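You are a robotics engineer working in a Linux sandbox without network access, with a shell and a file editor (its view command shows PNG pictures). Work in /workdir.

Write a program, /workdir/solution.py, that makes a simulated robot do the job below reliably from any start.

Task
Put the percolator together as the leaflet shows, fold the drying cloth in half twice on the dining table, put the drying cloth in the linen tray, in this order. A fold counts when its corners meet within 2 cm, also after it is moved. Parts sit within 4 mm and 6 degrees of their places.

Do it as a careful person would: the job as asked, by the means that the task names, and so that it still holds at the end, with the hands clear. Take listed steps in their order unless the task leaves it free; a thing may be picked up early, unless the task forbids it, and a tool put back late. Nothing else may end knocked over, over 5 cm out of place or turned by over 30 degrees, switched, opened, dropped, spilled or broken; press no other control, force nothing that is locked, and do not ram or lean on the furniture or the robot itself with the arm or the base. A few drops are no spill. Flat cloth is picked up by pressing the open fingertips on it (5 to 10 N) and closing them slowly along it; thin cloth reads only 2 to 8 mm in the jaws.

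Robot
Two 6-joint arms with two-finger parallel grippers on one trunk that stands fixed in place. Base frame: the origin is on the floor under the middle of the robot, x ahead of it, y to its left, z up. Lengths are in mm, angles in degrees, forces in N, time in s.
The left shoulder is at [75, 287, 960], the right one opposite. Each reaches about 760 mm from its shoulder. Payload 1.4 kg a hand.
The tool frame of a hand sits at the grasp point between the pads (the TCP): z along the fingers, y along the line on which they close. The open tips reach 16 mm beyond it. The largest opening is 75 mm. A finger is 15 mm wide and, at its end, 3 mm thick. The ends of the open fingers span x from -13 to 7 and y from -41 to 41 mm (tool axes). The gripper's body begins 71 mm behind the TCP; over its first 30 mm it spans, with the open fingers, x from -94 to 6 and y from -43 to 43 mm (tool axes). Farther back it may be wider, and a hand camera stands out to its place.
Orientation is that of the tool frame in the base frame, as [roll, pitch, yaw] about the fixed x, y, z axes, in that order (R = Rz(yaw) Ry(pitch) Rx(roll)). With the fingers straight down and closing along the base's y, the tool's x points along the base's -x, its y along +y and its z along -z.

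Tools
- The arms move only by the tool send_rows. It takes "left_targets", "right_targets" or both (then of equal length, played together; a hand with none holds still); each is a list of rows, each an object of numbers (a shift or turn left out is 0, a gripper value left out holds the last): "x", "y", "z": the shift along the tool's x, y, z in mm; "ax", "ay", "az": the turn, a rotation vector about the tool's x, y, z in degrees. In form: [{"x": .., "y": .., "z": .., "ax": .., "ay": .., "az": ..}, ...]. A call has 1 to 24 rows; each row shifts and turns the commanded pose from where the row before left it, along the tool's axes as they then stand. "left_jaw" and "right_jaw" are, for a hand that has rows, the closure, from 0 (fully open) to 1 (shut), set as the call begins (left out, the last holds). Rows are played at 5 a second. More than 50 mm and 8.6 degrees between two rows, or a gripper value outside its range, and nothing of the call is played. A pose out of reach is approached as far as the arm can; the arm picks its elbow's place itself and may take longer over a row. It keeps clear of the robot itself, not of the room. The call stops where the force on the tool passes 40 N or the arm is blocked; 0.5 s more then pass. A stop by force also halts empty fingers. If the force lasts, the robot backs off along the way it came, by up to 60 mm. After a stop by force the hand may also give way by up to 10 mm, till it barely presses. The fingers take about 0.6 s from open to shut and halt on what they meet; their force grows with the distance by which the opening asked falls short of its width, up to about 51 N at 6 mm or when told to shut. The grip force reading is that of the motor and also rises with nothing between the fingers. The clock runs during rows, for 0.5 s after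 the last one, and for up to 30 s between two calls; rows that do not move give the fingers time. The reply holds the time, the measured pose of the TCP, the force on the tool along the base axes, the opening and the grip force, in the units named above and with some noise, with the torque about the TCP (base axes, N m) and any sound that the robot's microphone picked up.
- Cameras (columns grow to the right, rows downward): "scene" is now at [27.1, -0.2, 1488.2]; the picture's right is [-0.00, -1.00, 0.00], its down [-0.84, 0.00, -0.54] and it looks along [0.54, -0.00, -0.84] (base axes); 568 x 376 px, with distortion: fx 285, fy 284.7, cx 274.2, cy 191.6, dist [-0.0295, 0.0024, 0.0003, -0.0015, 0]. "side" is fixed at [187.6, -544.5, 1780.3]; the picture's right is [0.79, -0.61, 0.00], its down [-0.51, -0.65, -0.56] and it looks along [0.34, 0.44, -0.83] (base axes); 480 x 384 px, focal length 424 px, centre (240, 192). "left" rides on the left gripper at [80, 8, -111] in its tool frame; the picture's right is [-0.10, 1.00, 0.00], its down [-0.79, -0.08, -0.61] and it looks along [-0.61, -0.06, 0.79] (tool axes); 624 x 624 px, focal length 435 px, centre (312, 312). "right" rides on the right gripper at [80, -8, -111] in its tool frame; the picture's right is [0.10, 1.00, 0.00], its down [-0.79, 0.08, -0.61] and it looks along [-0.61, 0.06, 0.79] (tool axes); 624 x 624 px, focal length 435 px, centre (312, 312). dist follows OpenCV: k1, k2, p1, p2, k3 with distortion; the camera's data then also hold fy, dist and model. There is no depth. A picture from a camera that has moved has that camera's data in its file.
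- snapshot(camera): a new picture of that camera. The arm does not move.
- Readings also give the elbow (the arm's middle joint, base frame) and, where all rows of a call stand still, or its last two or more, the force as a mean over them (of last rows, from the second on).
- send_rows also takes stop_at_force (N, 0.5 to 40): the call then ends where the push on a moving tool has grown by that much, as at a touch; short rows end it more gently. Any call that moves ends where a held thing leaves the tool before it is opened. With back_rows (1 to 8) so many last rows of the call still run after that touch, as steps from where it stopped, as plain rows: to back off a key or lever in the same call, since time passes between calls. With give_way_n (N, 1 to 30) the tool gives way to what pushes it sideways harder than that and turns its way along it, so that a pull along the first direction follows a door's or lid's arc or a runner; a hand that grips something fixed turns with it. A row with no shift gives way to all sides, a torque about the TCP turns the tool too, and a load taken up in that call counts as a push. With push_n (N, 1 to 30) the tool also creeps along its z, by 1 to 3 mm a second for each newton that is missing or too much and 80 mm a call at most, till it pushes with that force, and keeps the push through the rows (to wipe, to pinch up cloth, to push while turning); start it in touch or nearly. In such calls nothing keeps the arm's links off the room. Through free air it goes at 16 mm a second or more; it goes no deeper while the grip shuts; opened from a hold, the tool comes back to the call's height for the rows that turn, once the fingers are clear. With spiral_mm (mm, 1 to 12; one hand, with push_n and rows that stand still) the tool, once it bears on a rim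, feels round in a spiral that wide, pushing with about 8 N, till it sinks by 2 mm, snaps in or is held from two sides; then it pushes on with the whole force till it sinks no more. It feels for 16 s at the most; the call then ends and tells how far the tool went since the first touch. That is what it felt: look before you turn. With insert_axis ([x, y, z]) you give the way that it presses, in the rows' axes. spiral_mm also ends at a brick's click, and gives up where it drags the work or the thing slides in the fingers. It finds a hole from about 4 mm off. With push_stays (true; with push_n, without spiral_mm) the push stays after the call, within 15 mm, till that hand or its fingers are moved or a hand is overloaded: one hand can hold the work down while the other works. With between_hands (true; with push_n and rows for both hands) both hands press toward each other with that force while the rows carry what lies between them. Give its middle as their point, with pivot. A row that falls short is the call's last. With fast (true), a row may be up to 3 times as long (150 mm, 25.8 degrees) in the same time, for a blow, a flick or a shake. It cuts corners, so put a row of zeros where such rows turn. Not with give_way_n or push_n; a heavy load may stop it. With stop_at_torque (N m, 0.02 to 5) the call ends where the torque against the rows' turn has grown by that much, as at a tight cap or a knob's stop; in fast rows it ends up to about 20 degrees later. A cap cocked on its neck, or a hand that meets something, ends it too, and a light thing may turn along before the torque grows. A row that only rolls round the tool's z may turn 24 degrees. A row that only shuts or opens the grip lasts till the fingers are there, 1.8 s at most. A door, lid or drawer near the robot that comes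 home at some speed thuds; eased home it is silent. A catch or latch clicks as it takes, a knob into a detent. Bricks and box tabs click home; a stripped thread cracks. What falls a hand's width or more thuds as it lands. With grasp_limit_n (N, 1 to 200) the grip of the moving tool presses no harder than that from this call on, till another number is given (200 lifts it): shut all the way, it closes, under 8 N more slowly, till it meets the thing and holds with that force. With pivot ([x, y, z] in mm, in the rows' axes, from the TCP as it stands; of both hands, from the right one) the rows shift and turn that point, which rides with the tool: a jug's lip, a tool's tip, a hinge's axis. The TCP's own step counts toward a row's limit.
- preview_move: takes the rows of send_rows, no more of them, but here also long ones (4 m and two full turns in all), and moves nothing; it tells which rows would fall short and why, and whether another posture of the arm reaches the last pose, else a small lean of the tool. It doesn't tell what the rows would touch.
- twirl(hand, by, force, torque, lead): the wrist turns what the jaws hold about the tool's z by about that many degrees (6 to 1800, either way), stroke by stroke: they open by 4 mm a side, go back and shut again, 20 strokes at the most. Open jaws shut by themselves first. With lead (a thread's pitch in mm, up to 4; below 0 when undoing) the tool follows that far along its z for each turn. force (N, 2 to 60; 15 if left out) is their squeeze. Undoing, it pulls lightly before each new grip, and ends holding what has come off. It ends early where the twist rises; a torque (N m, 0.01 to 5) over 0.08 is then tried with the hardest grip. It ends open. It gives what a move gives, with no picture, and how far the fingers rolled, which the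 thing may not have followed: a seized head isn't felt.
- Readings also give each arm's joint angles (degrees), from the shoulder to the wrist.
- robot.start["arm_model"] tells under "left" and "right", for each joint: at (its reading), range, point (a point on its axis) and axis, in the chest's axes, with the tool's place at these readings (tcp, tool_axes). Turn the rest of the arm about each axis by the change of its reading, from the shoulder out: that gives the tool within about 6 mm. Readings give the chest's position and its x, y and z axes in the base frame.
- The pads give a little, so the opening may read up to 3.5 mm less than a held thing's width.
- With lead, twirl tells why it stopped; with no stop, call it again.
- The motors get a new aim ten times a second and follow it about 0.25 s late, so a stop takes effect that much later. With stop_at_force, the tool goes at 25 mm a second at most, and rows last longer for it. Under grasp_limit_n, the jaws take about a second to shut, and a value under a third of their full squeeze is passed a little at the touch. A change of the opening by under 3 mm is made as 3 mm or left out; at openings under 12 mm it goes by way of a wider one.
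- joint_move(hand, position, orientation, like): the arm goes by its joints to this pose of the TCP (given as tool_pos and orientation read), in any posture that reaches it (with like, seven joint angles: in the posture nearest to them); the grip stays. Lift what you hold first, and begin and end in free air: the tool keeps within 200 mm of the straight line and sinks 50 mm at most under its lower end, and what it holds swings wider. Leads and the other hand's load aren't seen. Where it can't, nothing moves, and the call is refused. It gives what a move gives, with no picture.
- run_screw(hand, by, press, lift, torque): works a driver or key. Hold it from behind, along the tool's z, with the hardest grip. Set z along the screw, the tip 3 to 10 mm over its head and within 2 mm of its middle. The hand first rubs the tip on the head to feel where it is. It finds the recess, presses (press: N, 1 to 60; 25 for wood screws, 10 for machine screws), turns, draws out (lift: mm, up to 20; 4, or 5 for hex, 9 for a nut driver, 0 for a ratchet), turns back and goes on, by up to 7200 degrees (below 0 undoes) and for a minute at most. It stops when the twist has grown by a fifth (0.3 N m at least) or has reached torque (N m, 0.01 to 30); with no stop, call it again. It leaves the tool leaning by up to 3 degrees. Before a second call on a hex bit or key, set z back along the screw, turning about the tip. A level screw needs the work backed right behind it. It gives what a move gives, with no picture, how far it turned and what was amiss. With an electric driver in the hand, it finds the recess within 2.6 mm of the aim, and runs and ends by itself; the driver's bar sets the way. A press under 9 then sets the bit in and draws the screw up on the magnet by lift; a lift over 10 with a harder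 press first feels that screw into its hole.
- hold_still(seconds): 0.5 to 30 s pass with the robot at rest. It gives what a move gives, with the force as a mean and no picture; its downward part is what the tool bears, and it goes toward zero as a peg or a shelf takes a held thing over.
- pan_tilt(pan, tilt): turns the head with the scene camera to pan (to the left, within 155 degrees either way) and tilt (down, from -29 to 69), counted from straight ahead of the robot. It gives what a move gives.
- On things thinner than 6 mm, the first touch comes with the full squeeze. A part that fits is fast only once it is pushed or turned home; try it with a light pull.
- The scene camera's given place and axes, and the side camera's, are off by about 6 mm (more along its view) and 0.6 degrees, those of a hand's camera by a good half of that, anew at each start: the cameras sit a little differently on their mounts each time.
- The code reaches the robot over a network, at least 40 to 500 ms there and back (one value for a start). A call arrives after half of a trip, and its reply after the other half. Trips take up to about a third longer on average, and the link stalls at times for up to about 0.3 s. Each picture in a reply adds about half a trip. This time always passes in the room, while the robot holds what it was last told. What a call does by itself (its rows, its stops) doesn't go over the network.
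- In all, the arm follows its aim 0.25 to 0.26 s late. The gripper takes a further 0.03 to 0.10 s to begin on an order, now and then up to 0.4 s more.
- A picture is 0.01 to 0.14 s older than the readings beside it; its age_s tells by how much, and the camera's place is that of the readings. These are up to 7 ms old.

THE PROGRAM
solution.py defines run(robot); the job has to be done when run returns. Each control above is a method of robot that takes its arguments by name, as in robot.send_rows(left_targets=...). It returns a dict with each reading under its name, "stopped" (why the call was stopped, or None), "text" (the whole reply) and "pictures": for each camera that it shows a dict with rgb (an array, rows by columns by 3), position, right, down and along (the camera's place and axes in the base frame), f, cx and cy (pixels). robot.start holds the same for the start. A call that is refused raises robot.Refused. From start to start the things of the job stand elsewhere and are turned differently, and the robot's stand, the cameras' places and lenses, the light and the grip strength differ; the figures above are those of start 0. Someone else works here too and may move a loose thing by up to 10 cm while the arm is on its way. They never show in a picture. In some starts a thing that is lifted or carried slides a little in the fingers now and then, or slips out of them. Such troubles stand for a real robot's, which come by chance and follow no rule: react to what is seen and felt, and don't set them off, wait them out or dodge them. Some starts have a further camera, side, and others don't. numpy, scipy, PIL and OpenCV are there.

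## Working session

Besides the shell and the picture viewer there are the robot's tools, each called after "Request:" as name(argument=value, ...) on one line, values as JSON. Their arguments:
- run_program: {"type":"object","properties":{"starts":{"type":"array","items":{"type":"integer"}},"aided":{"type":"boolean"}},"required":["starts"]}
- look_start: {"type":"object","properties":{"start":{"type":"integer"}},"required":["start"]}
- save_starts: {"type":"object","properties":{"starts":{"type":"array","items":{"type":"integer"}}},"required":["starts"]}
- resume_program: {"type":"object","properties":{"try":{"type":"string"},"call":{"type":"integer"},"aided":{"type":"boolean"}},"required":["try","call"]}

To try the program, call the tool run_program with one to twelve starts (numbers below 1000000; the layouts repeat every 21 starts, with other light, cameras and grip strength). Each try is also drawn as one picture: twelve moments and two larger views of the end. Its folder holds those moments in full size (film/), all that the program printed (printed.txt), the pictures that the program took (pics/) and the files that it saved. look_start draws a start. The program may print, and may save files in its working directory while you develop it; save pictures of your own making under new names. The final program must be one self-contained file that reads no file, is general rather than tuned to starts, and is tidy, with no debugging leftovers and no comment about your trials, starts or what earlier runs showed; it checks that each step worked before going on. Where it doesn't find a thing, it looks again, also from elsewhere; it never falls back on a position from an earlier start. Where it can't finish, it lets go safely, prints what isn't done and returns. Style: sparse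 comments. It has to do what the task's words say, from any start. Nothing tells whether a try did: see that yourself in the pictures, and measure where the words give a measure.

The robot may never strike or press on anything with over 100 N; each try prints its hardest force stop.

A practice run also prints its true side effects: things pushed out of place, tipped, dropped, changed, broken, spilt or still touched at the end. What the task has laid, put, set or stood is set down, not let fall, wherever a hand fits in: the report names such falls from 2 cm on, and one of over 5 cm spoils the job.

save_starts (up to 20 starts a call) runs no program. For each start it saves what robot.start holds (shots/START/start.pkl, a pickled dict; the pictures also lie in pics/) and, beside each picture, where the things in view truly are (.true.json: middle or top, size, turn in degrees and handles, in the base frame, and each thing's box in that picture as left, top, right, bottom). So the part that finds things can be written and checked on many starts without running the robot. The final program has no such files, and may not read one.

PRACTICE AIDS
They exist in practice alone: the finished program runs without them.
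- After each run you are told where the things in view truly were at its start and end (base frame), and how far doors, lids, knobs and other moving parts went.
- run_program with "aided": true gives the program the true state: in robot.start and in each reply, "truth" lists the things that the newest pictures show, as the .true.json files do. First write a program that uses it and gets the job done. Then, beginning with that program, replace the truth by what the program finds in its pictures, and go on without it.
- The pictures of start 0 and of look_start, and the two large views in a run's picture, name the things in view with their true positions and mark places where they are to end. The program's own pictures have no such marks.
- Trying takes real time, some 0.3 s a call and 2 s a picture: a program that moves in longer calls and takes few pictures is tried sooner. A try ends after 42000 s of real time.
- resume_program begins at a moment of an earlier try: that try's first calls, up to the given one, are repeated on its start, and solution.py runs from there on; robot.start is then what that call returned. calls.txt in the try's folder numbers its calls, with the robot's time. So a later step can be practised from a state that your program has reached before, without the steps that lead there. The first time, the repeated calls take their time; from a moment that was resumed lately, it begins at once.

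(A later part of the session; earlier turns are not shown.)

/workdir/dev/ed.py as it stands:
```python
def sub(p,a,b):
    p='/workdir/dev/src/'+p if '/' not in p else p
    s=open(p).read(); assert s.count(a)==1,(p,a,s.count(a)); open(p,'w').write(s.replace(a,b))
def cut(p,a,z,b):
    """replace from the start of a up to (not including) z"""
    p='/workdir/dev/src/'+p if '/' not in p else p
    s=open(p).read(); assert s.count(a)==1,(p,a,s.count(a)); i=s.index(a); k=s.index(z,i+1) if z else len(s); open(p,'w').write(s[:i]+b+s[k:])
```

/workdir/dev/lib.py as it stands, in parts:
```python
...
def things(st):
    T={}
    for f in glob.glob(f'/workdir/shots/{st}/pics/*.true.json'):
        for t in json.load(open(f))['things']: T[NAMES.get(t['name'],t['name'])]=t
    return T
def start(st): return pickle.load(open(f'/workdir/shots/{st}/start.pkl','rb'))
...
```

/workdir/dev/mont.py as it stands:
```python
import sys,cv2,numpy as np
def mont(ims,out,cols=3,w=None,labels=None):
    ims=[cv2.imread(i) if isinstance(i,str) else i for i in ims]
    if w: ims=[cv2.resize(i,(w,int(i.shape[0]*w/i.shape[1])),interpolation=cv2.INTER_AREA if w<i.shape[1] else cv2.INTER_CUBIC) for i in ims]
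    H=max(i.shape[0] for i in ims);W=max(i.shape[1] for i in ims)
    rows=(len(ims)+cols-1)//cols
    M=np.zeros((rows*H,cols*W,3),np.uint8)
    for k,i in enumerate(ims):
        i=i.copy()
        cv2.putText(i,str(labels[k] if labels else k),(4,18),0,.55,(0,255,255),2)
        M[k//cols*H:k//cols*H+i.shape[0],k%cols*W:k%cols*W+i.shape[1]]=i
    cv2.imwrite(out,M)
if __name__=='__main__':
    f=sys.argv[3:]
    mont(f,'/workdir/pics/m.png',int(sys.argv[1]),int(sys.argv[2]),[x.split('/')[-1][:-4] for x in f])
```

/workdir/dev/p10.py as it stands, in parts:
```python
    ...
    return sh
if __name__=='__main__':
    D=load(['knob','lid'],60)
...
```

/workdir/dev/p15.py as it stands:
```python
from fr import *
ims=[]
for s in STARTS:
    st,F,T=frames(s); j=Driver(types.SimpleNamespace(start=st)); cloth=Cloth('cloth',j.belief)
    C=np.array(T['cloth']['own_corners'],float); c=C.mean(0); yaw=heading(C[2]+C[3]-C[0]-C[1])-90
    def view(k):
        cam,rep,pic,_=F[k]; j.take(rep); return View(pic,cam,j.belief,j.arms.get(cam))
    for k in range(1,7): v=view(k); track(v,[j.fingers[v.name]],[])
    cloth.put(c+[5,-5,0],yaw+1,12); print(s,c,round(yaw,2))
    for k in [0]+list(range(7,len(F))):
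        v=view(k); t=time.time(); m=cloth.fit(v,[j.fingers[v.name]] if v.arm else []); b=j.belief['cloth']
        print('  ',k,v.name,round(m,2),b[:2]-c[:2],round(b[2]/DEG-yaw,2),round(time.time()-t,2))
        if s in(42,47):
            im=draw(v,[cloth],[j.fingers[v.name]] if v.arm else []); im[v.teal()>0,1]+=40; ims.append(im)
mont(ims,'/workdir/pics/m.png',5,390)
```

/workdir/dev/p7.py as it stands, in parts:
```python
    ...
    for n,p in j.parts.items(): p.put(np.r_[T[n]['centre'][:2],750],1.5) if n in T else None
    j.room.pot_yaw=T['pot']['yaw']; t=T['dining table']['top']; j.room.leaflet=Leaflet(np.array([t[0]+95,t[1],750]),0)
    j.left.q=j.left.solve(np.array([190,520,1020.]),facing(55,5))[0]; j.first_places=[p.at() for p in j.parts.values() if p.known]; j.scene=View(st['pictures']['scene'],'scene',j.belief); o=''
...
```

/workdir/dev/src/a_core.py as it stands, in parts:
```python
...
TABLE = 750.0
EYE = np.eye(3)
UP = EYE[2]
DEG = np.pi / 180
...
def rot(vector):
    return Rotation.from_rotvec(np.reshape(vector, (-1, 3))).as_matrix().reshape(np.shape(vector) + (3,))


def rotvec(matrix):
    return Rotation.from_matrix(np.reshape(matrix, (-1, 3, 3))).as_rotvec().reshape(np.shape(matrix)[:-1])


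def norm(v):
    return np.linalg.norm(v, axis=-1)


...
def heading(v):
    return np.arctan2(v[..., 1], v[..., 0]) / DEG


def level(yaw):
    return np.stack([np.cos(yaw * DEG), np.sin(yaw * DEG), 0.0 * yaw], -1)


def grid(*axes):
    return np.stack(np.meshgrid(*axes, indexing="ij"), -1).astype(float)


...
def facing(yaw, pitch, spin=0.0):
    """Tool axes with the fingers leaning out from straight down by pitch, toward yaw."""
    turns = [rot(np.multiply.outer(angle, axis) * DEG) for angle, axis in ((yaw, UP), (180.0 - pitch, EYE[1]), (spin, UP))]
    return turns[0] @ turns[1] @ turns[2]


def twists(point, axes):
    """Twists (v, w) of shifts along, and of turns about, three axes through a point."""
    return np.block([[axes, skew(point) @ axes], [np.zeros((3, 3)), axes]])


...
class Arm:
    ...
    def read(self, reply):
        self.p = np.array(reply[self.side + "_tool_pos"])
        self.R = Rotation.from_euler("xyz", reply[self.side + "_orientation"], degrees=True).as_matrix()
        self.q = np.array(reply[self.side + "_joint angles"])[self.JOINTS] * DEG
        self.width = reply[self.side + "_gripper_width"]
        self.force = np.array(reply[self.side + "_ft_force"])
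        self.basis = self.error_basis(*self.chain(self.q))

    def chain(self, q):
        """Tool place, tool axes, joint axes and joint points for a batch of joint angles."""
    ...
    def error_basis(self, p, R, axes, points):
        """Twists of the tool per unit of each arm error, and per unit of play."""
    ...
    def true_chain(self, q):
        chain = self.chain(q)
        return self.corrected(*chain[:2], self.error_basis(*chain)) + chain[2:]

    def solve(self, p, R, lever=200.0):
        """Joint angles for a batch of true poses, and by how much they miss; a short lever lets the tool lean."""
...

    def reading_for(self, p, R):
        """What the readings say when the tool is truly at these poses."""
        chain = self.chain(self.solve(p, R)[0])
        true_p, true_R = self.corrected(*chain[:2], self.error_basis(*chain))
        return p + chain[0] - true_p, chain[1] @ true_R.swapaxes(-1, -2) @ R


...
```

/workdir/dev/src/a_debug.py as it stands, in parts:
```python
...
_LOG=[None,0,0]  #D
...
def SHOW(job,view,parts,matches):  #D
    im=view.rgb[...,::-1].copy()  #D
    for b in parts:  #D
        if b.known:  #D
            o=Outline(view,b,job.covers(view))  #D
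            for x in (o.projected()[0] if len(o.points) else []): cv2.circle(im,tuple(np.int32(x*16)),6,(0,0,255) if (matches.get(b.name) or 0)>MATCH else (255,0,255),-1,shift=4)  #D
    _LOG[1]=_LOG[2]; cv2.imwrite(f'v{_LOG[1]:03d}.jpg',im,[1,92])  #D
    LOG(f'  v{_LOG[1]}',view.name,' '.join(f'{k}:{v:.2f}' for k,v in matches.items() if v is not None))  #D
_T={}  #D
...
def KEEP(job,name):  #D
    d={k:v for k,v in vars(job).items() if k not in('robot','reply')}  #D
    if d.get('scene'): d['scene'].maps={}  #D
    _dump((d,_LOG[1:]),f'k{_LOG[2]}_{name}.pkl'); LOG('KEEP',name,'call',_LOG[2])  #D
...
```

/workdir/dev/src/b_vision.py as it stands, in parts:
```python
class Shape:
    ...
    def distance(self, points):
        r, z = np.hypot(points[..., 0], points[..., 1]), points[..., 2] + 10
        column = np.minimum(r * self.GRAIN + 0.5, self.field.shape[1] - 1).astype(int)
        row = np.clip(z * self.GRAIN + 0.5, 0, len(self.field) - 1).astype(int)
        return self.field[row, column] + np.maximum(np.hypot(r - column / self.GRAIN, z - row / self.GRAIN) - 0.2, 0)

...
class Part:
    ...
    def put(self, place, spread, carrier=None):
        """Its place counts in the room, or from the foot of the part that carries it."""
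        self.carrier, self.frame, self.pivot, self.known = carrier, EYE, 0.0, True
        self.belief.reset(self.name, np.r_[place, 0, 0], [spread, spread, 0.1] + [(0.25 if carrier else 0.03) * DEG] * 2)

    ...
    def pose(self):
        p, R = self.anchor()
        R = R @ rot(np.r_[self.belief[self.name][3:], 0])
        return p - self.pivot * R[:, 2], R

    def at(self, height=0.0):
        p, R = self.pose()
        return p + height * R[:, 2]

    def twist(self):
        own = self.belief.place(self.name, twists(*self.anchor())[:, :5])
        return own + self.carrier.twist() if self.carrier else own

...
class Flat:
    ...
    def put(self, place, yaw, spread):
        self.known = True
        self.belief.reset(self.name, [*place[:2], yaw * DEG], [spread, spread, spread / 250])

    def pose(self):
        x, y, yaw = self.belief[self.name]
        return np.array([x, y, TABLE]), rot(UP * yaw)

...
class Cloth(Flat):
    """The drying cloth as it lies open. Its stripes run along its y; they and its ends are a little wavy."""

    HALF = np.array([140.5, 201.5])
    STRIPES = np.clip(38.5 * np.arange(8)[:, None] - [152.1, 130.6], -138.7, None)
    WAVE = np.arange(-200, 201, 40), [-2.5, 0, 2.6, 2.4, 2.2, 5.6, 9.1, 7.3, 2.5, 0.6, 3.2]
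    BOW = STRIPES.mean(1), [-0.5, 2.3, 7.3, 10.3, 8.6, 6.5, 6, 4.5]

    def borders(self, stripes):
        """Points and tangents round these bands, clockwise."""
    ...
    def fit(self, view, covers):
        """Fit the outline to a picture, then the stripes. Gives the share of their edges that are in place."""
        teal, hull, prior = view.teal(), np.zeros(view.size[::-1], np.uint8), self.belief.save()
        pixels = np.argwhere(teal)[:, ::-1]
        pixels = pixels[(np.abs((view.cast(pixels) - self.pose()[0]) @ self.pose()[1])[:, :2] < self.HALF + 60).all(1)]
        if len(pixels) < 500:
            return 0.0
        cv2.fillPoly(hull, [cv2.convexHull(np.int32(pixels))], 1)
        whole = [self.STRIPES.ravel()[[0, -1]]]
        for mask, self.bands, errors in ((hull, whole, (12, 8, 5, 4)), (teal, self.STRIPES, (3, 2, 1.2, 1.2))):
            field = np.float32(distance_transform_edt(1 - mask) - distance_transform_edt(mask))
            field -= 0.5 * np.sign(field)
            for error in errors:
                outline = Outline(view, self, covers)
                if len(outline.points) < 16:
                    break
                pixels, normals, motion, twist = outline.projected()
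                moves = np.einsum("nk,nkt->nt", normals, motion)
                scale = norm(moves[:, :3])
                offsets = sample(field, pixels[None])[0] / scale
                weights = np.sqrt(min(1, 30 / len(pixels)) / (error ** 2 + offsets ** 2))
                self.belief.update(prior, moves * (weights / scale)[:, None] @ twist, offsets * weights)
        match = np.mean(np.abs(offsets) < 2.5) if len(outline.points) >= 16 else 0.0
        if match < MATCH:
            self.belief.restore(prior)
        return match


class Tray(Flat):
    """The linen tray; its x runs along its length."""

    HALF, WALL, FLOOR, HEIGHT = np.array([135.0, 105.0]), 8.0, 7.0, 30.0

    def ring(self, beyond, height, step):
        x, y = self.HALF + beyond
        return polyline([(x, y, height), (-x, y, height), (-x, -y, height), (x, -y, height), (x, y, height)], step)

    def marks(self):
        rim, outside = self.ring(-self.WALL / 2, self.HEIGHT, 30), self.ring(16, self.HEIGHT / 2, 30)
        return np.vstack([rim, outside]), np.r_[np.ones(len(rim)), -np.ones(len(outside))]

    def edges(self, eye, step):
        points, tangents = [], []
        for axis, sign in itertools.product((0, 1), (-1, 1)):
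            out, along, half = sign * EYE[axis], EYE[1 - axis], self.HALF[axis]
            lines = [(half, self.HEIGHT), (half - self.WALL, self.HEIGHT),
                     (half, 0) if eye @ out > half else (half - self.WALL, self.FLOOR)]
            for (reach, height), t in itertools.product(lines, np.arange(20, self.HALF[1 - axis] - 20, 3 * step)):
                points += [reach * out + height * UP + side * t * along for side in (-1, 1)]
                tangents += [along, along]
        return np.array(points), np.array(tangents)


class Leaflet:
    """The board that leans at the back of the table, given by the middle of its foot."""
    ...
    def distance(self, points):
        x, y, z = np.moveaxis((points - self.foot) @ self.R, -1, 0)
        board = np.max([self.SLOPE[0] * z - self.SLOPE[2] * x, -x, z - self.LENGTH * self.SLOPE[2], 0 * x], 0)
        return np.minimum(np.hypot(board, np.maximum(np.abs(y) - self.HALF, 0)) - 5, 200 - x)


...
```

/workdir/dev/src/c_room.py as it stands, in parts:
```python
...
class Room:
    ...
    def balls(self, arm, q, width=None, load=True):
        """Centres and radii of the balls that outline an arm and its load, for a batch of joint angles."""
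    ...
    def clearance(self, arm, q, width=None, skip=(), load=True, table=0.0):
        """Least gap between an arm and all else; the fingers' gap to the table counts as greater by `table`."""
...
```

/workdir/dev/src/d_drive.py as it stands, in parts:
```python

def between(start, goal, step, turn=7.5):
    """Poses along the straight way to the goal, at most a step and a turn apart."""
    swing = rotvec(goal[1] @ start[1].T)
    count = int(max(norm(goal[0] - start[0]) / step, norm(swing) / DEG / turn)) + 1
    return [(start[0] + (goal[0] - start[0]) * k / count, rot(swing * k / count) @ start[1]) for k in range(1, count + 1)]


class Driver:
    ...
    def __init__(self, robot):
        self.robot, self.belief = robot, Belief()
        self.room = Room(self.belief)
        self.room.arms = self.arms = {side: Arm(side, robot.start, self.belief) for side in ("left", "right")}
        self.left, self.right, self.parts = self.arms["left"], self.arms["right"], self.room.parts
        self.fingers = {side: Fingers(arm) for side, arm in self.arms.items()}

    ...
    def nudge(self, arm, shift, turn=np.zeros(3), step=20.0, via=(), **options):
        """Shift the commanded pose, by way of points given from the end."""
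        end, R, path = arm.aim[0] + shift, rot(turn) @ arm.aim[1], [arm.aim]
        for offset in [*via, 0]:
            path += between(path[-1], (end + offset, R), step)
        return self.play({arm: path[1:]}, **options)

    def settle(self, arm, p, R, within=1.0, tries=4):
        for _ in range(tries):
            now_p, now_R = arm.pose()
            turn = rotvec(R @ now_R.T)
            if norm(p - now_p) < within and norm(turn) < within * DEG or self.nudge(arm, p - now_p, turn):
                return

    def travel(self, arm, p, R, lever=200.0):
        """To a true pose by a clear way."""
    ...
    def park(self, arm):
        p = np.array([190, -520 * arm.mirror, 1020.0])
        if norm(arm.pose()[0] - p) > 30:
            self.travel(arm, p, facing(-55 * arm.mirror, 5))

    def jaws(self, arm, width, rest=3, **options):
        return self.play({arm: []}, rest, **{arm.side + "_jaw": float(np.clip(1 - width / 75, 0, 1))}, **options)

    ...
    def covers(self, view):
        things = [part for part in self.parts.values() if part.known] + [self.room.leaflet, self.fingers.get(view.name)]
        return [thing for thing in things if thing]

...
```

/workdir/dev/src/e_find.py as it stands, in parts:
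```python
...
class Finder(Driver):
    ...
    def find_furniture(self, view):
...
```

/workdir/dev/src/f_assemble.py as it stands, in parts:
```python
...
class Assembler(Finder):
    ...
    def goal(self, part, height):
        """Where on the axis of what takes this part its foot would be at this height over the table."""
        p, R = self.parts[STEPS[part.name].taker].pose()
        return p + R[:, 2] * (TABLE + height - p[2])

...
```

View /workdir/pics/m.png

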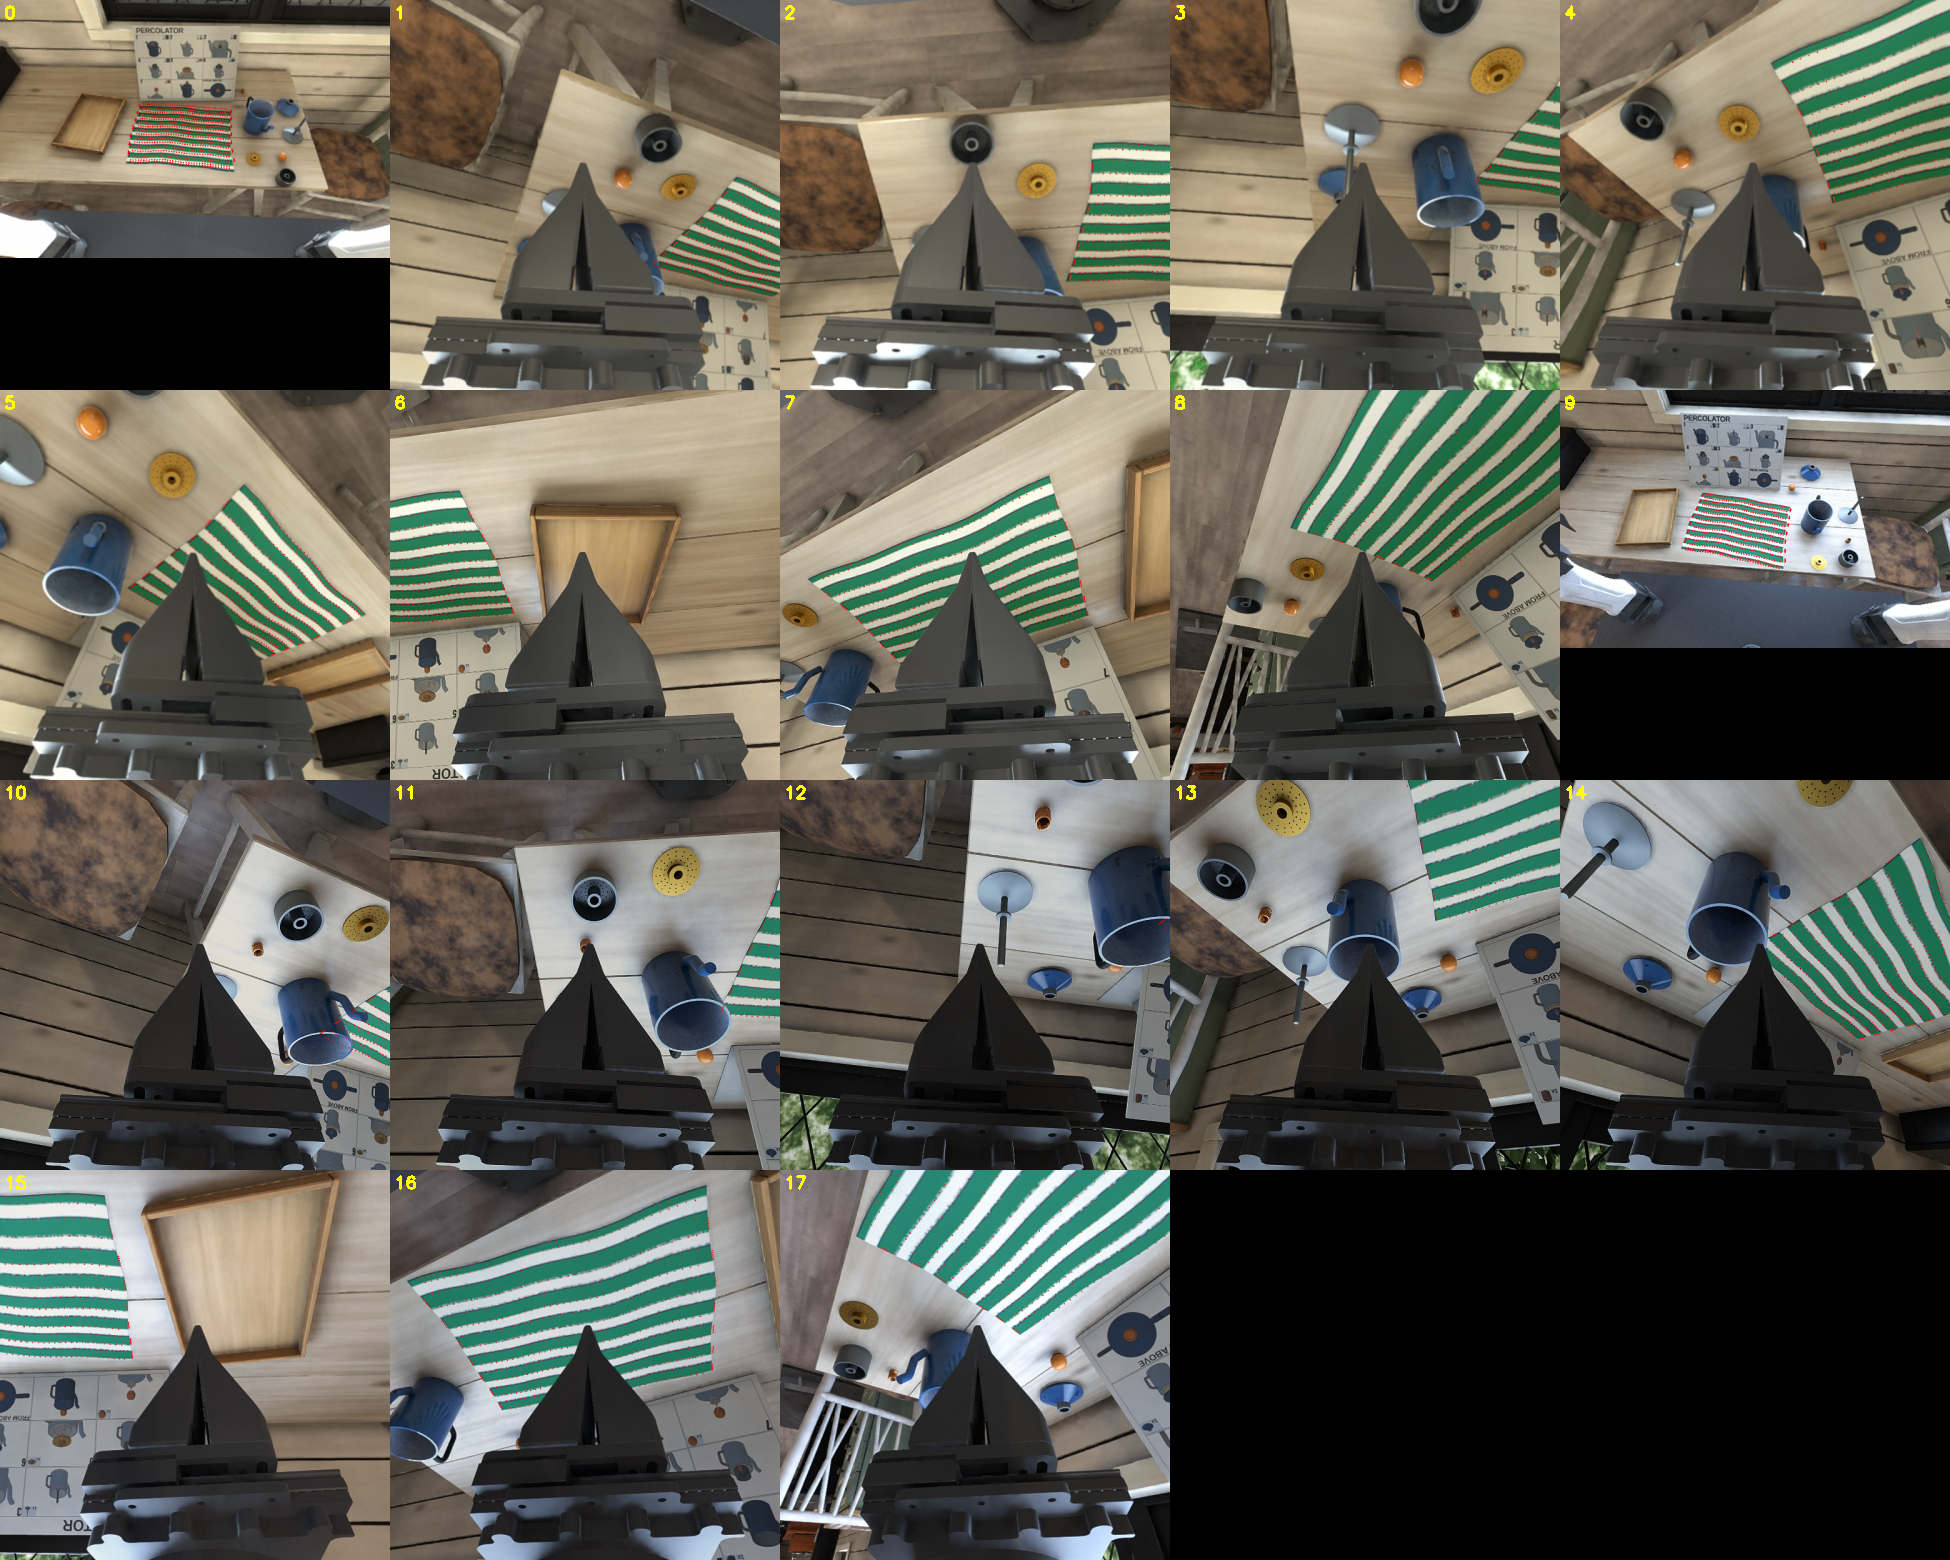

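```bash
cd /workdir/dev && python3 - <<'E'
from ed import *
sub('b_vision.py','field -= 0.5 * np.sign(field)','field -= 0.5 * np.sign(field) + 1.0')
E
python3 p15.py | awk '/scene|^[0-9]/ {print} /right|left/ {s+=$3;n++} END{print s/n}'
cat > src/g_fold.py <<'E'


class Folder(Assembler):
    """Folds the cloth with both hands and lays it in the tray."""

    def reach(self, goals, step=22.0, **options):
        """Fingertips to their places, straight and in step; a hand leans where it must."""
        ends = {arm: arm.reading_for(*arm.stance(*goal)) for arm, goal in goals.items()}
        count = max(len(between(arm.aim, end, step)) for arm, end in ends.items())
        return self.play({arm: between(arm.aim, end, step, count=count) for arm, end in ends.items()}, **options)

    def shift(self, arms, shift, step, **options):
        return self.play({arm: between(arm.aim, (arm.aim[0] + shift, arm.aim[1]), step) for arm in arms}, **options)

    def squeeze(self, arms, width, rest, **options):
        closures = {arm.side + "_jaw": float(1 - width / 75) for arm in arms}
        return self.play({arm: [] for arm in arms}, rest, **closures, **options)

    def find_cloth(self):
        for arm in self.arms.values():
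            self.park(arm)
        self.scene = self.view("scene")
        self.find_furniture(self.scene)
        points = self.scene.cloth()
        points = points[norm(points - np.median(points, 0)) < 290]
        middle, size, yaw = cv2.minAreaRect(np.float32(points[:, :2]))
        self.cloth.put(middle, (yaw + 90 * (size[0] > size[1]) + 90) % 180 - 90, 8)
        match = self.cloth.fit(self.scene, self.covers(self.scene))
        LOG("cloth", middle, size, match, self.belief["cloth"])  #D

    def sight_cloth(self, arm):
        view = self.view(arm.side)
        match = self.cloth.fit(view, self.covers(view))
        LOG("  cloth", arm.side, match, self.belief["cloth"][:2], self.belief["cloth"][2] / DEG)  #D
        SHOW(self, view, [self.cloth], {"cloth": match})  #D
        return view

    def pinch_stance(self, arm):
        """How far from the middle this hand pinches the cloth, and its tool axes there."""
        p, R = self.cloth.pose()
        spans, swings, leans = grid([156, 148, 140], np.arange(-20, 21, 5), np.arange(-20, 21, 5)).reshape(-1, 3).T
        axes = facing(heading(R[:, 1]) + swings, leans)
        tips = p - arm.mirror * spans[:, None] * R[:, 1]
        q, miss = arm.solve(tips - 16 * axes[..., 2] + np.reshape([0, 30], (2, 1, 1)) * UP, axes)
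        gap = self.room.clearance(arm, q, 62, table=50).min(0)
        cost = 200 * (miss.max(0) > 0.5) + 5 * np.maximum(12 - gap, 0) + 0.5 * (156 - spans) + 0.6 * np.abs(swings) + 0.4 * np.abs(leans)
        k = cost.argmin()
        LOG("pinch", arm.side, spans[k], swings[k], leans[k], gap[k], cost[k])  #D
        return spans[k], axes[k]

    def pinch(self):
        """Both hands take up the cloth by its middle line."""
        hands, cloth = (self.left, self.right), self.cloth
        self.squeeze(hands, 62, 2)
        self.travel(self.left, *self.left.stance(cloth.at(40, 0, 200), facing(-20, 10)))
        self.sight_cloth(self.left)
        stances = {arm: self.pinch_stance(arm) for arm in hands}

        def goals(height):
            return {arm: (cloth.at(0, -arm.mirror * span, height), R) for arm, (span, R) in stances.items()}

        for arm in hands:
            self.travel(arm, *arm.stance(*goals(130)[arm]))
            self.sight_cloth(arm)
        self.reach(goals(18), 15, rest=2)
        for arm in hands:
            self.sight_cloth(arm)
        for arm in hands:
            self.settle(arm, *arm.stance(*goals(18)[arm]))
        self.shift(hands, -34 * UP, 6, rest=2)
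        LOG("pressed", *[(arm.tip() - goals(0)[arm][0], arm.force[2]) for arm in hands])  #D
        for width in (41, 21):
            self.squeeze(hands, width, 2)
        self.squeeze(hands, 0, 6, grasp_limit_n=40)
        LOG("pinched", *[(arm.tip() - goals(0)[arm][0], arm.width) for arm in hands])  #D

    def fold_once(self):
        """Lift the cloth by its middle and lay it down toward the robot. The left hand keeps its hold."""
        hands = self.left, self.right
        self.pinch()
        middle = (self.left.tip() + self.right.tip()) / 2 * [1, 1, 0] + TABLE * UP
        line = (self.left.tip() - self.right.tip()) * [1, 1, 0]
        crease = np.array([max(345, self.room.leaflet.foot[0] - 300), middle[1] + 30, TABLE])
        for place, yaw in ((middle + 70 * UP, heading(line)), (middle + 140 * UP, heading(line)),
                           (crease + [170, 0, 140], 90), (crease + [100, 0, 105], 90), (crease + 9 * UP, 90)):
            self.reach({arm: (place - arm.mirror * (norm(line) / 2 + 3) * level(yaw), facing(yaw, 0)) for arm in hands}, 25)
            CORNERS(self, "fold1")  #D
        self.jaws(self.right, 19, rest=5)
        self.nudge(self.right, 50 * UP)

    def turn(self):
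        """The left hand lifts its end of the strip and turns it over like a page."""
        hold = self.left.tip() * [1, 1, 0] + TABLE * UP
        for shift, yaw, pitch in (([10, 0, 100], 80, 0), ([40, 0, 175], 20, 0), ([70, -20, 180], -50, 0),
                                  ([85, -40, 175], -100, 0), ([85, -40, 183], -100, 20)):
            self.reach({self.left: (hold + shift, facing(yaw, pitch))}, 25)
            CORNERS(self, "turn")  #D

    def clamp(self):
        """The right hand takes the two corners that hang from the left."""
        arm, R = self.right, facing(80, 63)
        place = self.hanging_corners() + 28 * level(80) + 17 * UP
        self.jaws(arm, 75)
        self.travel(arm, *arm.stance(place - 90 * level(80) + 10 * UP, R))
        PICS(self, "before clamp", "right", "left")  #D
        self.reach({arm: (place, R)}, 10)
        self.settle(arm, *arm.stance(place, R))
        PICS(self, "in clamp", "right", "left")  #D
        self.jaws(arm, 30, rest=2)
        self.jaws(arm, 0, rest=6, grasp_limit_n=40)
        PICS(self, "clamped", "right", "left")  #D

    def lay(self, corner, yaw):
        """Both hands lay their end of the strip on the other end."""
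        left, right, axes = self.left, self.right, rot(UP * yaw * DEG)
        along, across = axes[:, 0], axes[:, 1]
        for l_place, pitch, roll, r_place, tip, turn in (
                ([188, 70, 178], 25, 10, [155, 15, 100], 15, 55), ([180, 85, 165], 30, 10, [150, 15, 105], 35, 0),
                ([165, 110, 135], 28, 35, [138, 15, 112], 35, 10), ([110, 115, 100], 28, 45, [82, 15, 88], 35, 20),
                ([65, 115, 50], 28, 45, [36, 15, 42], 35, 22), ([45, 115, 22], 28, 45, [16, 15, 14], 35, 22)):
            self.reach({left: (corner + axes @ l_place, rot(-along * roll * DEG) @ facing(yaw - 180, pitch)),
                        right: (corner + axes @ r_place, rot((tip * across + turn * along) * DEG) @ facing(yaw - 22, 90, -90))}, 20)
            PICS(self, ("lay", *r_place), "left", "right")  #D
        self.jaws(left, 20, rest=5)
        self.nudge(left, 30 * UP + 15 * across, step=15)
        self.reach({left: (corner + axes @ [110, 40, 110], rot(-along * 10 * DEG) @ facing(yaw - 180, 20))})
        PICS(self, "left off", "left")  #D
        self.jaws(right, 12, rest=5)
        self.nudge(right, 3 * UP - 40 * level(yaw - 23), step=8)
        self.nudge(right, 80 * UP - 10 * along)

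    def fold_again(self):
        self.travel(self.right, np.array([250, self.right.tip()[1] - 250, 1000.0]), facing(0, 10))
        PICS(self, "strip", "left")  #D
        self.turn()
        PICS(self, "turned", "left")  #D
        KEEP(self, "turned")  #D
        corner, yaw = self.lying_corners()
        self.clamp()
        self.lay(corner, yaw)
        self.reach({self.left: (corner + rot(UP * yaw * DEG) @ [20, 70, 130], facing(yaw - 180, 0))})
        PICS(self, "folded", "left")  #D
        KEEP(self, "folded")  #D
E
python3 - <<'E'
from ed import *
sub('d_drive.py','def between(start, goal, step, turn=7.5):','def between(start, goal, step, turn=7.5, count=1):')
sub('d_drive.py','count = int(max(norm(goal[0] - start[0]) / step, norm(swing) / DEG / turn)) + 1','count = max(count, int(max(norm(goal[0] - start[0]) / step, norm(swing) / DEG / turn)) + 1)')
sub('a_core.py','''    def twist(self):
        return self.belief.place(self.side, ''','''    def tip(self):
        p, R = self.pose()
        return p + 16 * R[:, 2]

    def twist(self):
        return self.belief.place(self.side, ''')
sub('a_core.py','''    def reading_for(self, p, R):''','''    def stance(self, tip, R):
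        """The pose nearest to these tool axes in which the fingertips reach this place."""
        for _ in range(2):
            R = self.true_chain(self.solve(tip - 16 * R[..., 2], R, lever=25)[0])[1]
        return tip - 16 * R[..., 2], R

    def reading_for(self, p, R):''')
sub('b_vision.py','''    def twist(self):
        return self.belief.place(self.name, twists(self.pose()[0], EYE)[:, [0, 1, 5]])
''','''    def at(self, *offset):
        p, R = self.pose()
        return p + R @ offset

    def twist(self):
        return self.belief.place(self.name, twists(self.pose()[0], EYE)[:, [0, 1, 5]])
''')
sub('d_drive.py','''        self.fingers = {side''','''        self.cloth = Cloth("cloth", self.belief)
        self.fingers = {side''')
open('src/a_debug.py','a').write('''def CORNERS(job,tag,look=True):  #D
    if look: job.view('scene')  #D
    if 'own_corners' not in _T.get('cloth',{}): return  #D
    C=np.array(_T['cloth']['own_corners'],float)  #D
    LOG('CORNERS',_LOG[2],tag,(C-[0,0,750]).astype(int).tolist(),'spread',int(max(norm(a-b) for a in C for b in C)+.5),'L',(job.left.tip()-[0,0,750]).round(),job.left.width,'R',(job.right.tip()-[0,0,750]).round(),job.right.width); return C  #D
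def PICS(job,tag,*cams):  #D
    for c in cams: job.view(c)  #D
    return CORNERS(job,tag)  #D
''')
E
cat > q1.py <<'E'
# kinematic check of the cloth recipe on all layouts
from lib import *
import types
LOG=lambda *a,**k:None
import lib; lib.LOG=lambda *a,**k: print('     ',*a) if a[0] in('pinch',) else None
lib.CORNERS=lambda j,tag,*a: j.note(tag); lib.PICS=lambda j,tag,*a: j.note(tag); lib.KEEP=lambda *a:None
class Mock(Folder):
    def play(self,paths,rest=1,**o):
        n=max(map(len,paths.values()))
        for k in range(n):
            for a,p in paths.items():
                if k<len(p):
                    q,m=a.solve(*p[k]); a.q=q; a.p,a.R=a.aim=p[k]; a.basis=a.error_basis(*a.chain(q)); self.miss=max(self.miss,m)
            for a in paths:
                c,r=self.room.balls(a,a.q); g=(self.room.distance(c)-r).min(); self.gap=min(self.gap,g); self.tab=min(self.tab,(c[r>0,2]-r[r>0]-750).min())
            (c,r),(d,s)=(self.room.balls(a,a.q) for a in(self.left,self.right)); self.arm=min(self.arm,(norm(c[r>9,None]-d[s>9])-r[r>9,None]-s[s>9]).min())
        for a in paths:
            if a.side+'_jaw' in o: a.width=75*(1-o[a.side+'_jaw'])
    def reach(self,goals,*a,**k):
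        for arm,(t,R) in goals.items(): self.dev[arm.side]=max(self.dev[arm.side],norm(rotvec(arm.stance(t,R)[1]@R.T))/DEG)
        return super().reach(goals,*a,**k)
    def note(self,tag=None):
        if tag: self.rows.append((tag,self.miss,self.gap,self.tab,self.arm,self.dev['left'],self.dev['right']))
        self.miss,self.gap,self.tab,self.arm,self.dev=0,999,999,999,{'left':0,'right':0}
    def sight_cloth(self,arm): pass
    def hanging_corners(self): return self.left.tip()+[5,-52,-115]
    def lying_corners(self): return self.left.tip()*[1,1,0]+[3,-200,750],85.
def setup(st):
    T=things(st); j=Mock(types.SimpleNamespace(start=start(st))); j.rows=[]; j.note()
    P=j.parts; P['pot'].put(np.r_[T['pot']['centre'][:2],750],1); P['lid'].put([0,0,108],1,P['pot']); P['knob'].put([0,0,37.4],1,P['lid']); j.room.pot_yaw=T['pot']['yaw']
    t=T['dining table']['top']; j.room.leaflet=Leaflet(np.array([t[0]+110,t[1],750]),0); t=T['linen tray']; j.room.tray.put(t['top'],(t['yaw']+180)%180-90,1)
    C=np.array(T['drying cloth']['own_corners'],float); j.cloth.put(C.mean(0),heading(C[2]+C[3]-C[0]-C[1])-90,1)
    for a in j.arms.values(): j.park(a)
    j.note(); return j,T
if __name__=='__main__':
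  for st in map(int,sys.argv[1:]) if sys.argv[1:] else range(21):
    j,T=setup(st); print(st,j.cloth.at(0,0,0).round(),'leaf',j.room.leaflet.foot.round(),'tray',j.belief['tray'].round(),'pot',j.parts['pot'].at().round())
    try: j.fold_once(); j.fold_again()
    except Trouble as e: print('   TROUBLE',e)
    for r in j.rows:
        if r[1]>3 or r[2]<10 or r[3]<5 or r[4]<25 or r[6]>8 or r[5]>(30 if r[0]=='turn' else 8) or sys.argv[1:]: print('    ',r[0],'miss %.0f gap %.0f table %.0f arms %.0f devL %.0f devR %.0f'%r[1:])
E
python3 q1.py 2
```

```text
42 [489.5  41.  751. ] -2.99
   0 scene 0.84 [-0.9  -5.29] 0.07 0.11
43 [442.75  35.   751.  ] -2.07
   0 scene 0.82 [ 0.5  -7.36] 0.35 0.05
45 [421.5  86.5 751. ] -1.28
   0 scene 0.8 [ 6.57 -3.47] 0.45 0.06
46 [454.75  40.   751.  ] 0.07
   0 scene 0.83 [-1.06 -7.87] -0.18 0.06
47 [407.  88. 751.] -6.84
   0 scene 0.88 [-1.87 -9.07] 0.44 0.06
50 [448.75 -24.25 751.  ] -1.49
   0 scene 0.84 [ 1.7  -7.09] 0.25 0.21
53 [397.75 -15.75 751.  ] 3.63
   0 scene 0.81 [-0.96 -2.88] 0.34 0.07
59 [485.    44.75 751.  ] 1.57
   0 scene 0.85 [ 2.88 -9.98] 0.02 0.05
0.936406
2 [372.  36. 750.] leaf [581.  30. 750.] tray [417. 411.  -0.] pot [ 456. -267.  750.]
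      pinch left 156.0 0.0 0.0 46.098630785872125 0.0
      pinch right 156.0 0.0 5.0 24.860365353164717 2.0
     fold1 miss 0 gap 20 table 66 arms 108 devL 0 devR 0
     fold1 miss 0 gap 87 table 175 arms 108 devL 0 devR 0
     fold1 miss 0 gap 102 table 218 arms 110 devL 0 devR 6
     fold1 miss 0 gap 85 table 187 arms 112 devL 0 devR 0
     fold1 miss 0 gap 46 table 91 arms 103 devL 0 devR 0
     strip miss 0 gap 50 table 107 arms 108 devL 0 devR 0
     turn miss 0 gap 63 table 114 arms 429 devL 0 devR 0
     turn miss 0 gap 114 table 191 arms 431 devL 0 devR 0
     turn miss 0 gap 166 table 257 arms 424 devL 0 devR 0
     turn miss 0 gap 177 table 257 arms 399 devL 0 devR 0
     turn miss 0 gap 184 table 259 arms 413 devL 0 devR 0
     turned miss 0 gap 999 table 999 arms 999 devL 0 devR 0
     before clamp miss 0 gap 31 table 61 arms 116 devL 0 devR 0
     in clamp miss 0 gap 124 table 51 arms 47 devL 0 devR 0
     clamped miss 0 gap 999 table 999 arms 999 devL 0 devR 0
     ('lay', 155, 15, 100) miss 0 gap 139 table 57 arms 47 devL 0 devR 0
     ('lay', 150, 15, 105) miss 0 gap 115 table 96 arms 50 devL 0 devR 0
     ('lay', 138, 15, 112) miss 0 gap 109 table 103 arms 44 devL 0 devR 0
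     ('lay', 82, 15, 88) miss 0 gap 57 table 110 arms 42 devL 0 devR 0
     ('lay', 36, 15, 42) miss 0 gap 26 table 65 arms 50 devL 0 devR 0
     ('lay', 16, 15, 14) miss 0 gap 13 table 37 arms 51 devL 0 devR 0
     left off miss 0 gap 11 table 55 arms 58 devL 0 devR 0
     folded miss 0 gap 32 table 38 arms -4 devL 0 devR 0
```

```bash
cd /workdir/dev && time python3 q1.py 2>&1 | grep -v "folded miss\|pinch left 156.0 0.0 0.0" | cut -c1-110
```

```text
0 [490.  41. 750.] leaf [681.  30. 750.] tray [539. 421.  -0.] pot [ 544. -252.  750.]
      pinch right 156.0 0.0 0.0 16.19012319809916 0.0
     fold1 miss 0 gap 10 table 66 arms 109 devL 0 devR 0
     fold1 miss 0 gap 93 table 213 arms 118 devL 1 devR 12
1 [443.  35. 750.] leaf [681.  30. 750.] tray [465. 404.   0.] pot [ 507. -254.  750.]
      pinch right 156.0 0.0 0.0 13.092128003370917 0.0
     fold1 miss 0 gap 93 table 213 arms 115 devL 1 devR 12
2 [372.  36. 750.] leaf [581.  30. 750.] tray [417. 411.  -0.] pot [ 456. -267.  750.]
      pinch right 156.0 0.0 5.0 24.860365353164717 2.0
3 [422.  86. 750.] leaf [631.  80. 750.] tray [541. 474.   0.] pot [ 438. -211.  750.]
      pinch right 140.0 -20.0 5.0 11.843015664850185 22.784921675749075
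     fold1 miss 0 gap 101 table 213 arms 95 devL 0 devR 13
Traceback (most recent call last):
  File "/workdir/dev/q1.py", line 37, in <module>
    j,T=setup(st); print(st,j.cloth.at(0,0,0).round(),'leaf',j.room.leaflet.foot.round(),'tray',j.belief['tray
        ~~~~~^^^^
  File "/workdir/dev/q1.py", line 31, in setup
    t=T['dining table']['top']; j.room.leaflet=Leaflet(np.array([t[0]+110,t[1],750]),0); t=T['linen tray']; j.
                                                                                                              
KeyError: 'top'
real	0m11.483s
user	0m11.059s
sys	0m0.119s
```

```bash
cd /workdir/dev && python3 - <<'E'
exec(open('lib.py').read())
for st in range(21):
    T=things(st); t=T.get('linen tray'); print(st,{k:v for k,v in (t or {}).items() if k not in('box','name')},T['dining table'].get('top'))
E
```

```text
0 {'top': [539.0, 421.0, 757.0], 'size': [194.0, 254.0], 'yaw': -98.0} [571.0, 30.0, 750.0]
1 {'top': [465.0, 404.0, 757.0], 'size': [194.0, 254.0], 'yaw': -74.0} [571.0, 30.0, 750.0]
2 {'top': [417.0, 411.0, 757.0], 'size': [194.0, 254.0], 'yaw': -99.0} [471.0, 30.0, 750.0]
3 {'top': [541.0, 474.0, 757.0], 'size': [194.0, 254.0], 'yaw': -89.0} [521.0, 80.0, 750.0]
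4 {'centre': [436.0, 393.0, 765.0], 'size': [210.0, 270.0, 30.0], 'yaw': -105.0, 'tilt': 0, 'foot_top_z': [750.0, 780.0]} [521.0, 30.0, 750.0]
5 {'top': [425.0, 466.0, 757.0], 'size': [194.0, 254.0], 'yaw': -83.0} [521.0, 80.0, 750.0]
6 {'top': [556.0, 380.0, 757.0], 'size': [194.0, 254.0], 'yaw': -96.0} [571.0, 30.0, 750.0]
7 {'top': [513.0, 429.0, 757.0], 'size': [194.0, 254.0], 'yaw': -82.0} [521.0, 30.0, 750.0]
8 {'top': [471.0, 368.0, 757.0], 'size': [194.0, 254.0], 'yaw': -84.0} [571.0, -20.0, 750.0]
9 {'top': [528.0, 390.0, 757.0], 'size': [194.0, 254.0], 'yaw': -79.0} [521.0, 30.0, 750.0]
10 {'top': [520.0, 511.0, 757.0], 'size': [194.0, 254.0], 'yaw': -93.0} [521.0, 130.0, 750.0]
11 {'centre': [441.0, 362.0, 765.0], 'size': [210.0, 270.0, 30.0], 'yaw': -91.0, 'tilt': 0, 'foot_top_z': [750.0, 780.0]} [471.0, -20.0, 750.0]
12 {'top': [474.0, 523.0, 757.0], 'size': [194.0, 254.0], 'yaw': -96.0} [521.0, 130.0, 750.0]
13 {'centre': [467.0, 276.0, 765.0], 'size': [210.0, 270.0, 30.0], 'yaw': -96.0, 'tilt': 0, 'foot_top_z': [750.0, 780.0]} [521.0, -70.0, 750.0]
14 {'centre': [466.0, 351.0, 765.0], 'size': [210.0, 270.0, 30.0], 'yaw': -82.0, 'tilt': 0, 'foot_top_z': [750.0, 780.0]} [521.0, -20.0, 750.0]
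15 {'centre': [491.0, 305.0, 765.0], 'size': [210.0, 270.0, 30.0], 'yaw': -108.0, 'tilt': 0, 'foot_top_z': [750.0, 780.0]} [521.0, -70.0, 750.0]
16 {'centre': [510.0, 322.0, 765.0], 'size': [210.0, 270.0, 30.0], 'yaw': -92.0, 'tilt': 0, 'foot_top_z': [750.0, 780.0]} [571.0, -20.0, 750.0]
17 {'top': [508.0, 390.0, 757.0], 'size': [194.0, 254.0], 'yaw': -96.0} [571.0, 30.0, 750.0]
18 {'top': [509.0, 374.0, 757.0], 'size': [194.0, 254.0], 'yaw': -81.0} [521.0, -20.0, 750.0]
19 {'centre': [527.0, 277.0, 765.0], 'size': [210.0, 270.0, 30.0], 'yaw': -95.0, 'tilt': 0, 'foot_top_z': [750.0, 780.0]} [571.0, -70.0, 750.0]
20 {'centre': [539.0, 365.0, 765.0], 'size': [210.0, 270.0, 30.0], 'yaw': -66.0, 'tilt': 0, 'foot_top_z': [750.0, 780.0]} [571.0, -20.0, 750.0]
```

```bash
cd /workdir/dev && sed -i "s/j.room.tray.put(t\['top'\],/j.room.tray.put(t.get('top') or t['centre'],/" q1.py && time python3 q1.py 2>&1 | grep -v "folded miss\|pinch left 156.0 0.0 0.0" | cut -c1-100
```

```text
0 [490.  41. 750.] leaf [681.  30. 750.] tray [539. 421.  -0.] pot [ 544. -252.  750.]
      pinch right 156.0 0.0 0.0 16.19012319809916 0.0
     fold1 miss 0 gap 10 table 66 arms 109 devL 0 devR 0
     fold1 miss 0 gap 93 table 213 arms 118 devL 1 devR 12
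1 [443.  35. 750.] leaf [681.  30. 750.] tray [465. 404.   0.] pot [ 507. -254.  750.]
      pinch right 156.0 0.0 0.0 13.092128003370917 0.0
     fold1 miss 0 gap 93 table 213 arms 115 devL 1 devR 12
2 [372.  36. 750.] leaf [581.  30. 750.] tray [417. 411.  -0.] pot [ 456. -267.  750.]
      pinch right 156.0 0.0 5.0 24.860365353164717 2.0
3 [422.  86. 750.] leaf [631.  80. 750.] tray [541. 474.   0.] pot [ 438. -211.  750.]
      pinch right 140.0 -20.0 5.0 11.843015664850185 22.784921675749075
     fold1 miss 0 gap 101 table 213 arms 95 devL 0 devR 13
4 [455.  40. 750.] leaf [631.  30. 750.] tray [436. 393.  -0.] pot [ 443. -278.  750.]
      pinch right 156.0 0.0 0.0 14.829853280239362 0.0
5 [407.  88. 750.] leaf [631.  80. 750.] tray [425. 466.   0.] pot [ 438. -215.  750.]
      pinch right 156.0 -5.0 5.0 16.102514632811875 5.0
     fold1 miss 0 gap 97 table 215 arms 102 devL 0 devR 11
6 [472.  36. 750.] leaf [681.  30. 750.] tray [556. 380.  -0.] pot [ 487. -236.  750.]
      pinch right 156.0 20.0 -5.0 4.892267227172852 49.53866386413574
     fold1 miss 0 gap -8 table 58 arms 88 devL 0 devR 0
     fold1 miss 0 gap 74 table 213 arms 118 devL 1 devR 12
7 [422.  36. 750.] leaf [631.  30. 750.] tray [513. 429.   0.] pot [ 507. -241.  750.]
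      pinch right 156.0 0.0 5.0 13.387985424732186 2.0
     fold1 miss 0 gap 7 table 66 arms 112 devL 0 devR 0
8 [449. -24. 750.] leaf [681. -20. 750.] tray [471. 368.   0.] pot [ 490. -292.  750.]
      pinch right 156.0 -20.0 0.0 14.229458269391252 12.0
     fold1 miss 0 gap 4 table 66 arms 105 devL 0 devR 0
9 [448.  40. 750.] leaf [631.  30. 750.] tray [528. 390.   0.] pot [ 454. -232.  750.]
      pinch right 148.0 -20.0 0.0 6.052497797716171 45.737511011419144
     fold1 miss 0 gap -3 table 66 arms 98 devL 0 devR 0
10 [426. 116. 750.] leaf [631. 130. 750.] tray [520. 511.  -0.] pot [ 439. -165.  750.]
      pinch right 148.0 20.0 0.0 6.415047112107128 43.924764439464354
     fold1 miss 0 gap -6 table 66 arms 89 devL 0 devR 0
     fold1 miss 0 gap 90 table 211 arms 103 devL 0 devR 16
11 [398. -16. 750.] leaf [581. -20. 750.] tray [441. 362.  -0.] pot [ 409. -320.  750.]
      pinch right 156.0 5.0 0.0 11.520929118325508 5.395354408372459
     fold1 miss 0 gap 0 table 66 arms 112 devL 0 devR 0
12 [411. 120. 750.] leaf [631. 130. 750.] tray [474. 523.  -0.] pot [ 463. -155.  750.]
      pinch right 156.0 -20.0 5.0 13.476998323682793 14.0
     fold1 miss 0 gap 8 table 66 arms 105 devL 0 devR 0
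     fold1 miss 0 gap 78 table 211 arms 109 devL 0 devR 15
13 [434. -84. 750.] leaf [631. -70. 750.] tray [467. 276.  -0.] pot [ 439. -365.  750.]
      pinch right 156.0 -20.0 -5.0 13.566995568985803 14.0
     fold1 miss 0 gap 0 table 58 arms 98 devL 0 devR 0
14 [408.  -3. 750.] leaf [631. -20. 750.] tray [466. 351.   0.] pot [ 443. -269.  750.]
      pinch right 156.0 -15.0 0.0 11.974354351703582 9.128228241482091
     fold1 miss 0 gap 1 table 66 arms 105 devL 0 devR 0
15 [454. -60. 750.] leaf [631. -70. 750.] tray [491. 305.  -0.] pot [ 435. -353.  750.]
      pinch right 156.0 0.0 -5.0 13.782498510088558 2.0
     fold1 miss 0 gap 5 table 58 arms 103 devL 0 devR 0
16 [502. -28. 750.] leaf [681. -20. 750.] tray [510. 322.  -0.] pot [ 496. -295.  750.]
      pinch right 156.0 10.0 -5.0 12.662177877985542 8.0
     fold1 miss 0 gap -1 table 58 arms 100 devL 0 devR 0
17 [485.  45. 750.] leaf [681.  30. 750.] tray [508. 390.  -0.] pot [ 499. -245.  750.]
      pinch right 148.0 20.0 0.0 13.963157977359757 16.0
     fold1 miss 0 gap 4 table 66 arms 98 devL 0 devR 0
     fold1 miss 0 gap 96 table 212 arms 112 devL 1 devR 14
18 [450. -10. 750.] leaf [631. -20. 750.] tray [509. 374.   0.] pot [ 437. -325.  750.]
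      pinch right 156.0 0.0 0.0 14.610409258324736 0.0
     fold1 miss 0 gap 5 table 66 arms 112 devL 0 devR 0
19 [455. -68. 750.] leaf [681. -70. 750.] tray [527. 277.  -0.] pot [ 526. -344.  750.]
      pinch left 156.0 0.0 -5.0 29.18641815978582 2.0
      pinch right 156.0 0.0 -5.0 16.05756876529118 2.0
     fold1 miss 0 gap 9 table 58 arms 117 devL 1 devR 0
20 [472. -14. 750.] leaf [681. -20. 750.] tray [539. 365.   0.] pot [ 496. -326.  750.]
      pinch right 156.0 0.0 0.0 14.954757005115539 0.0
     fold1 miss 0 gap 6 table 66 arms 112 devL 0 devR 0
real	0m57.548s
user	0m54.988s
sys	0m0.267s
```

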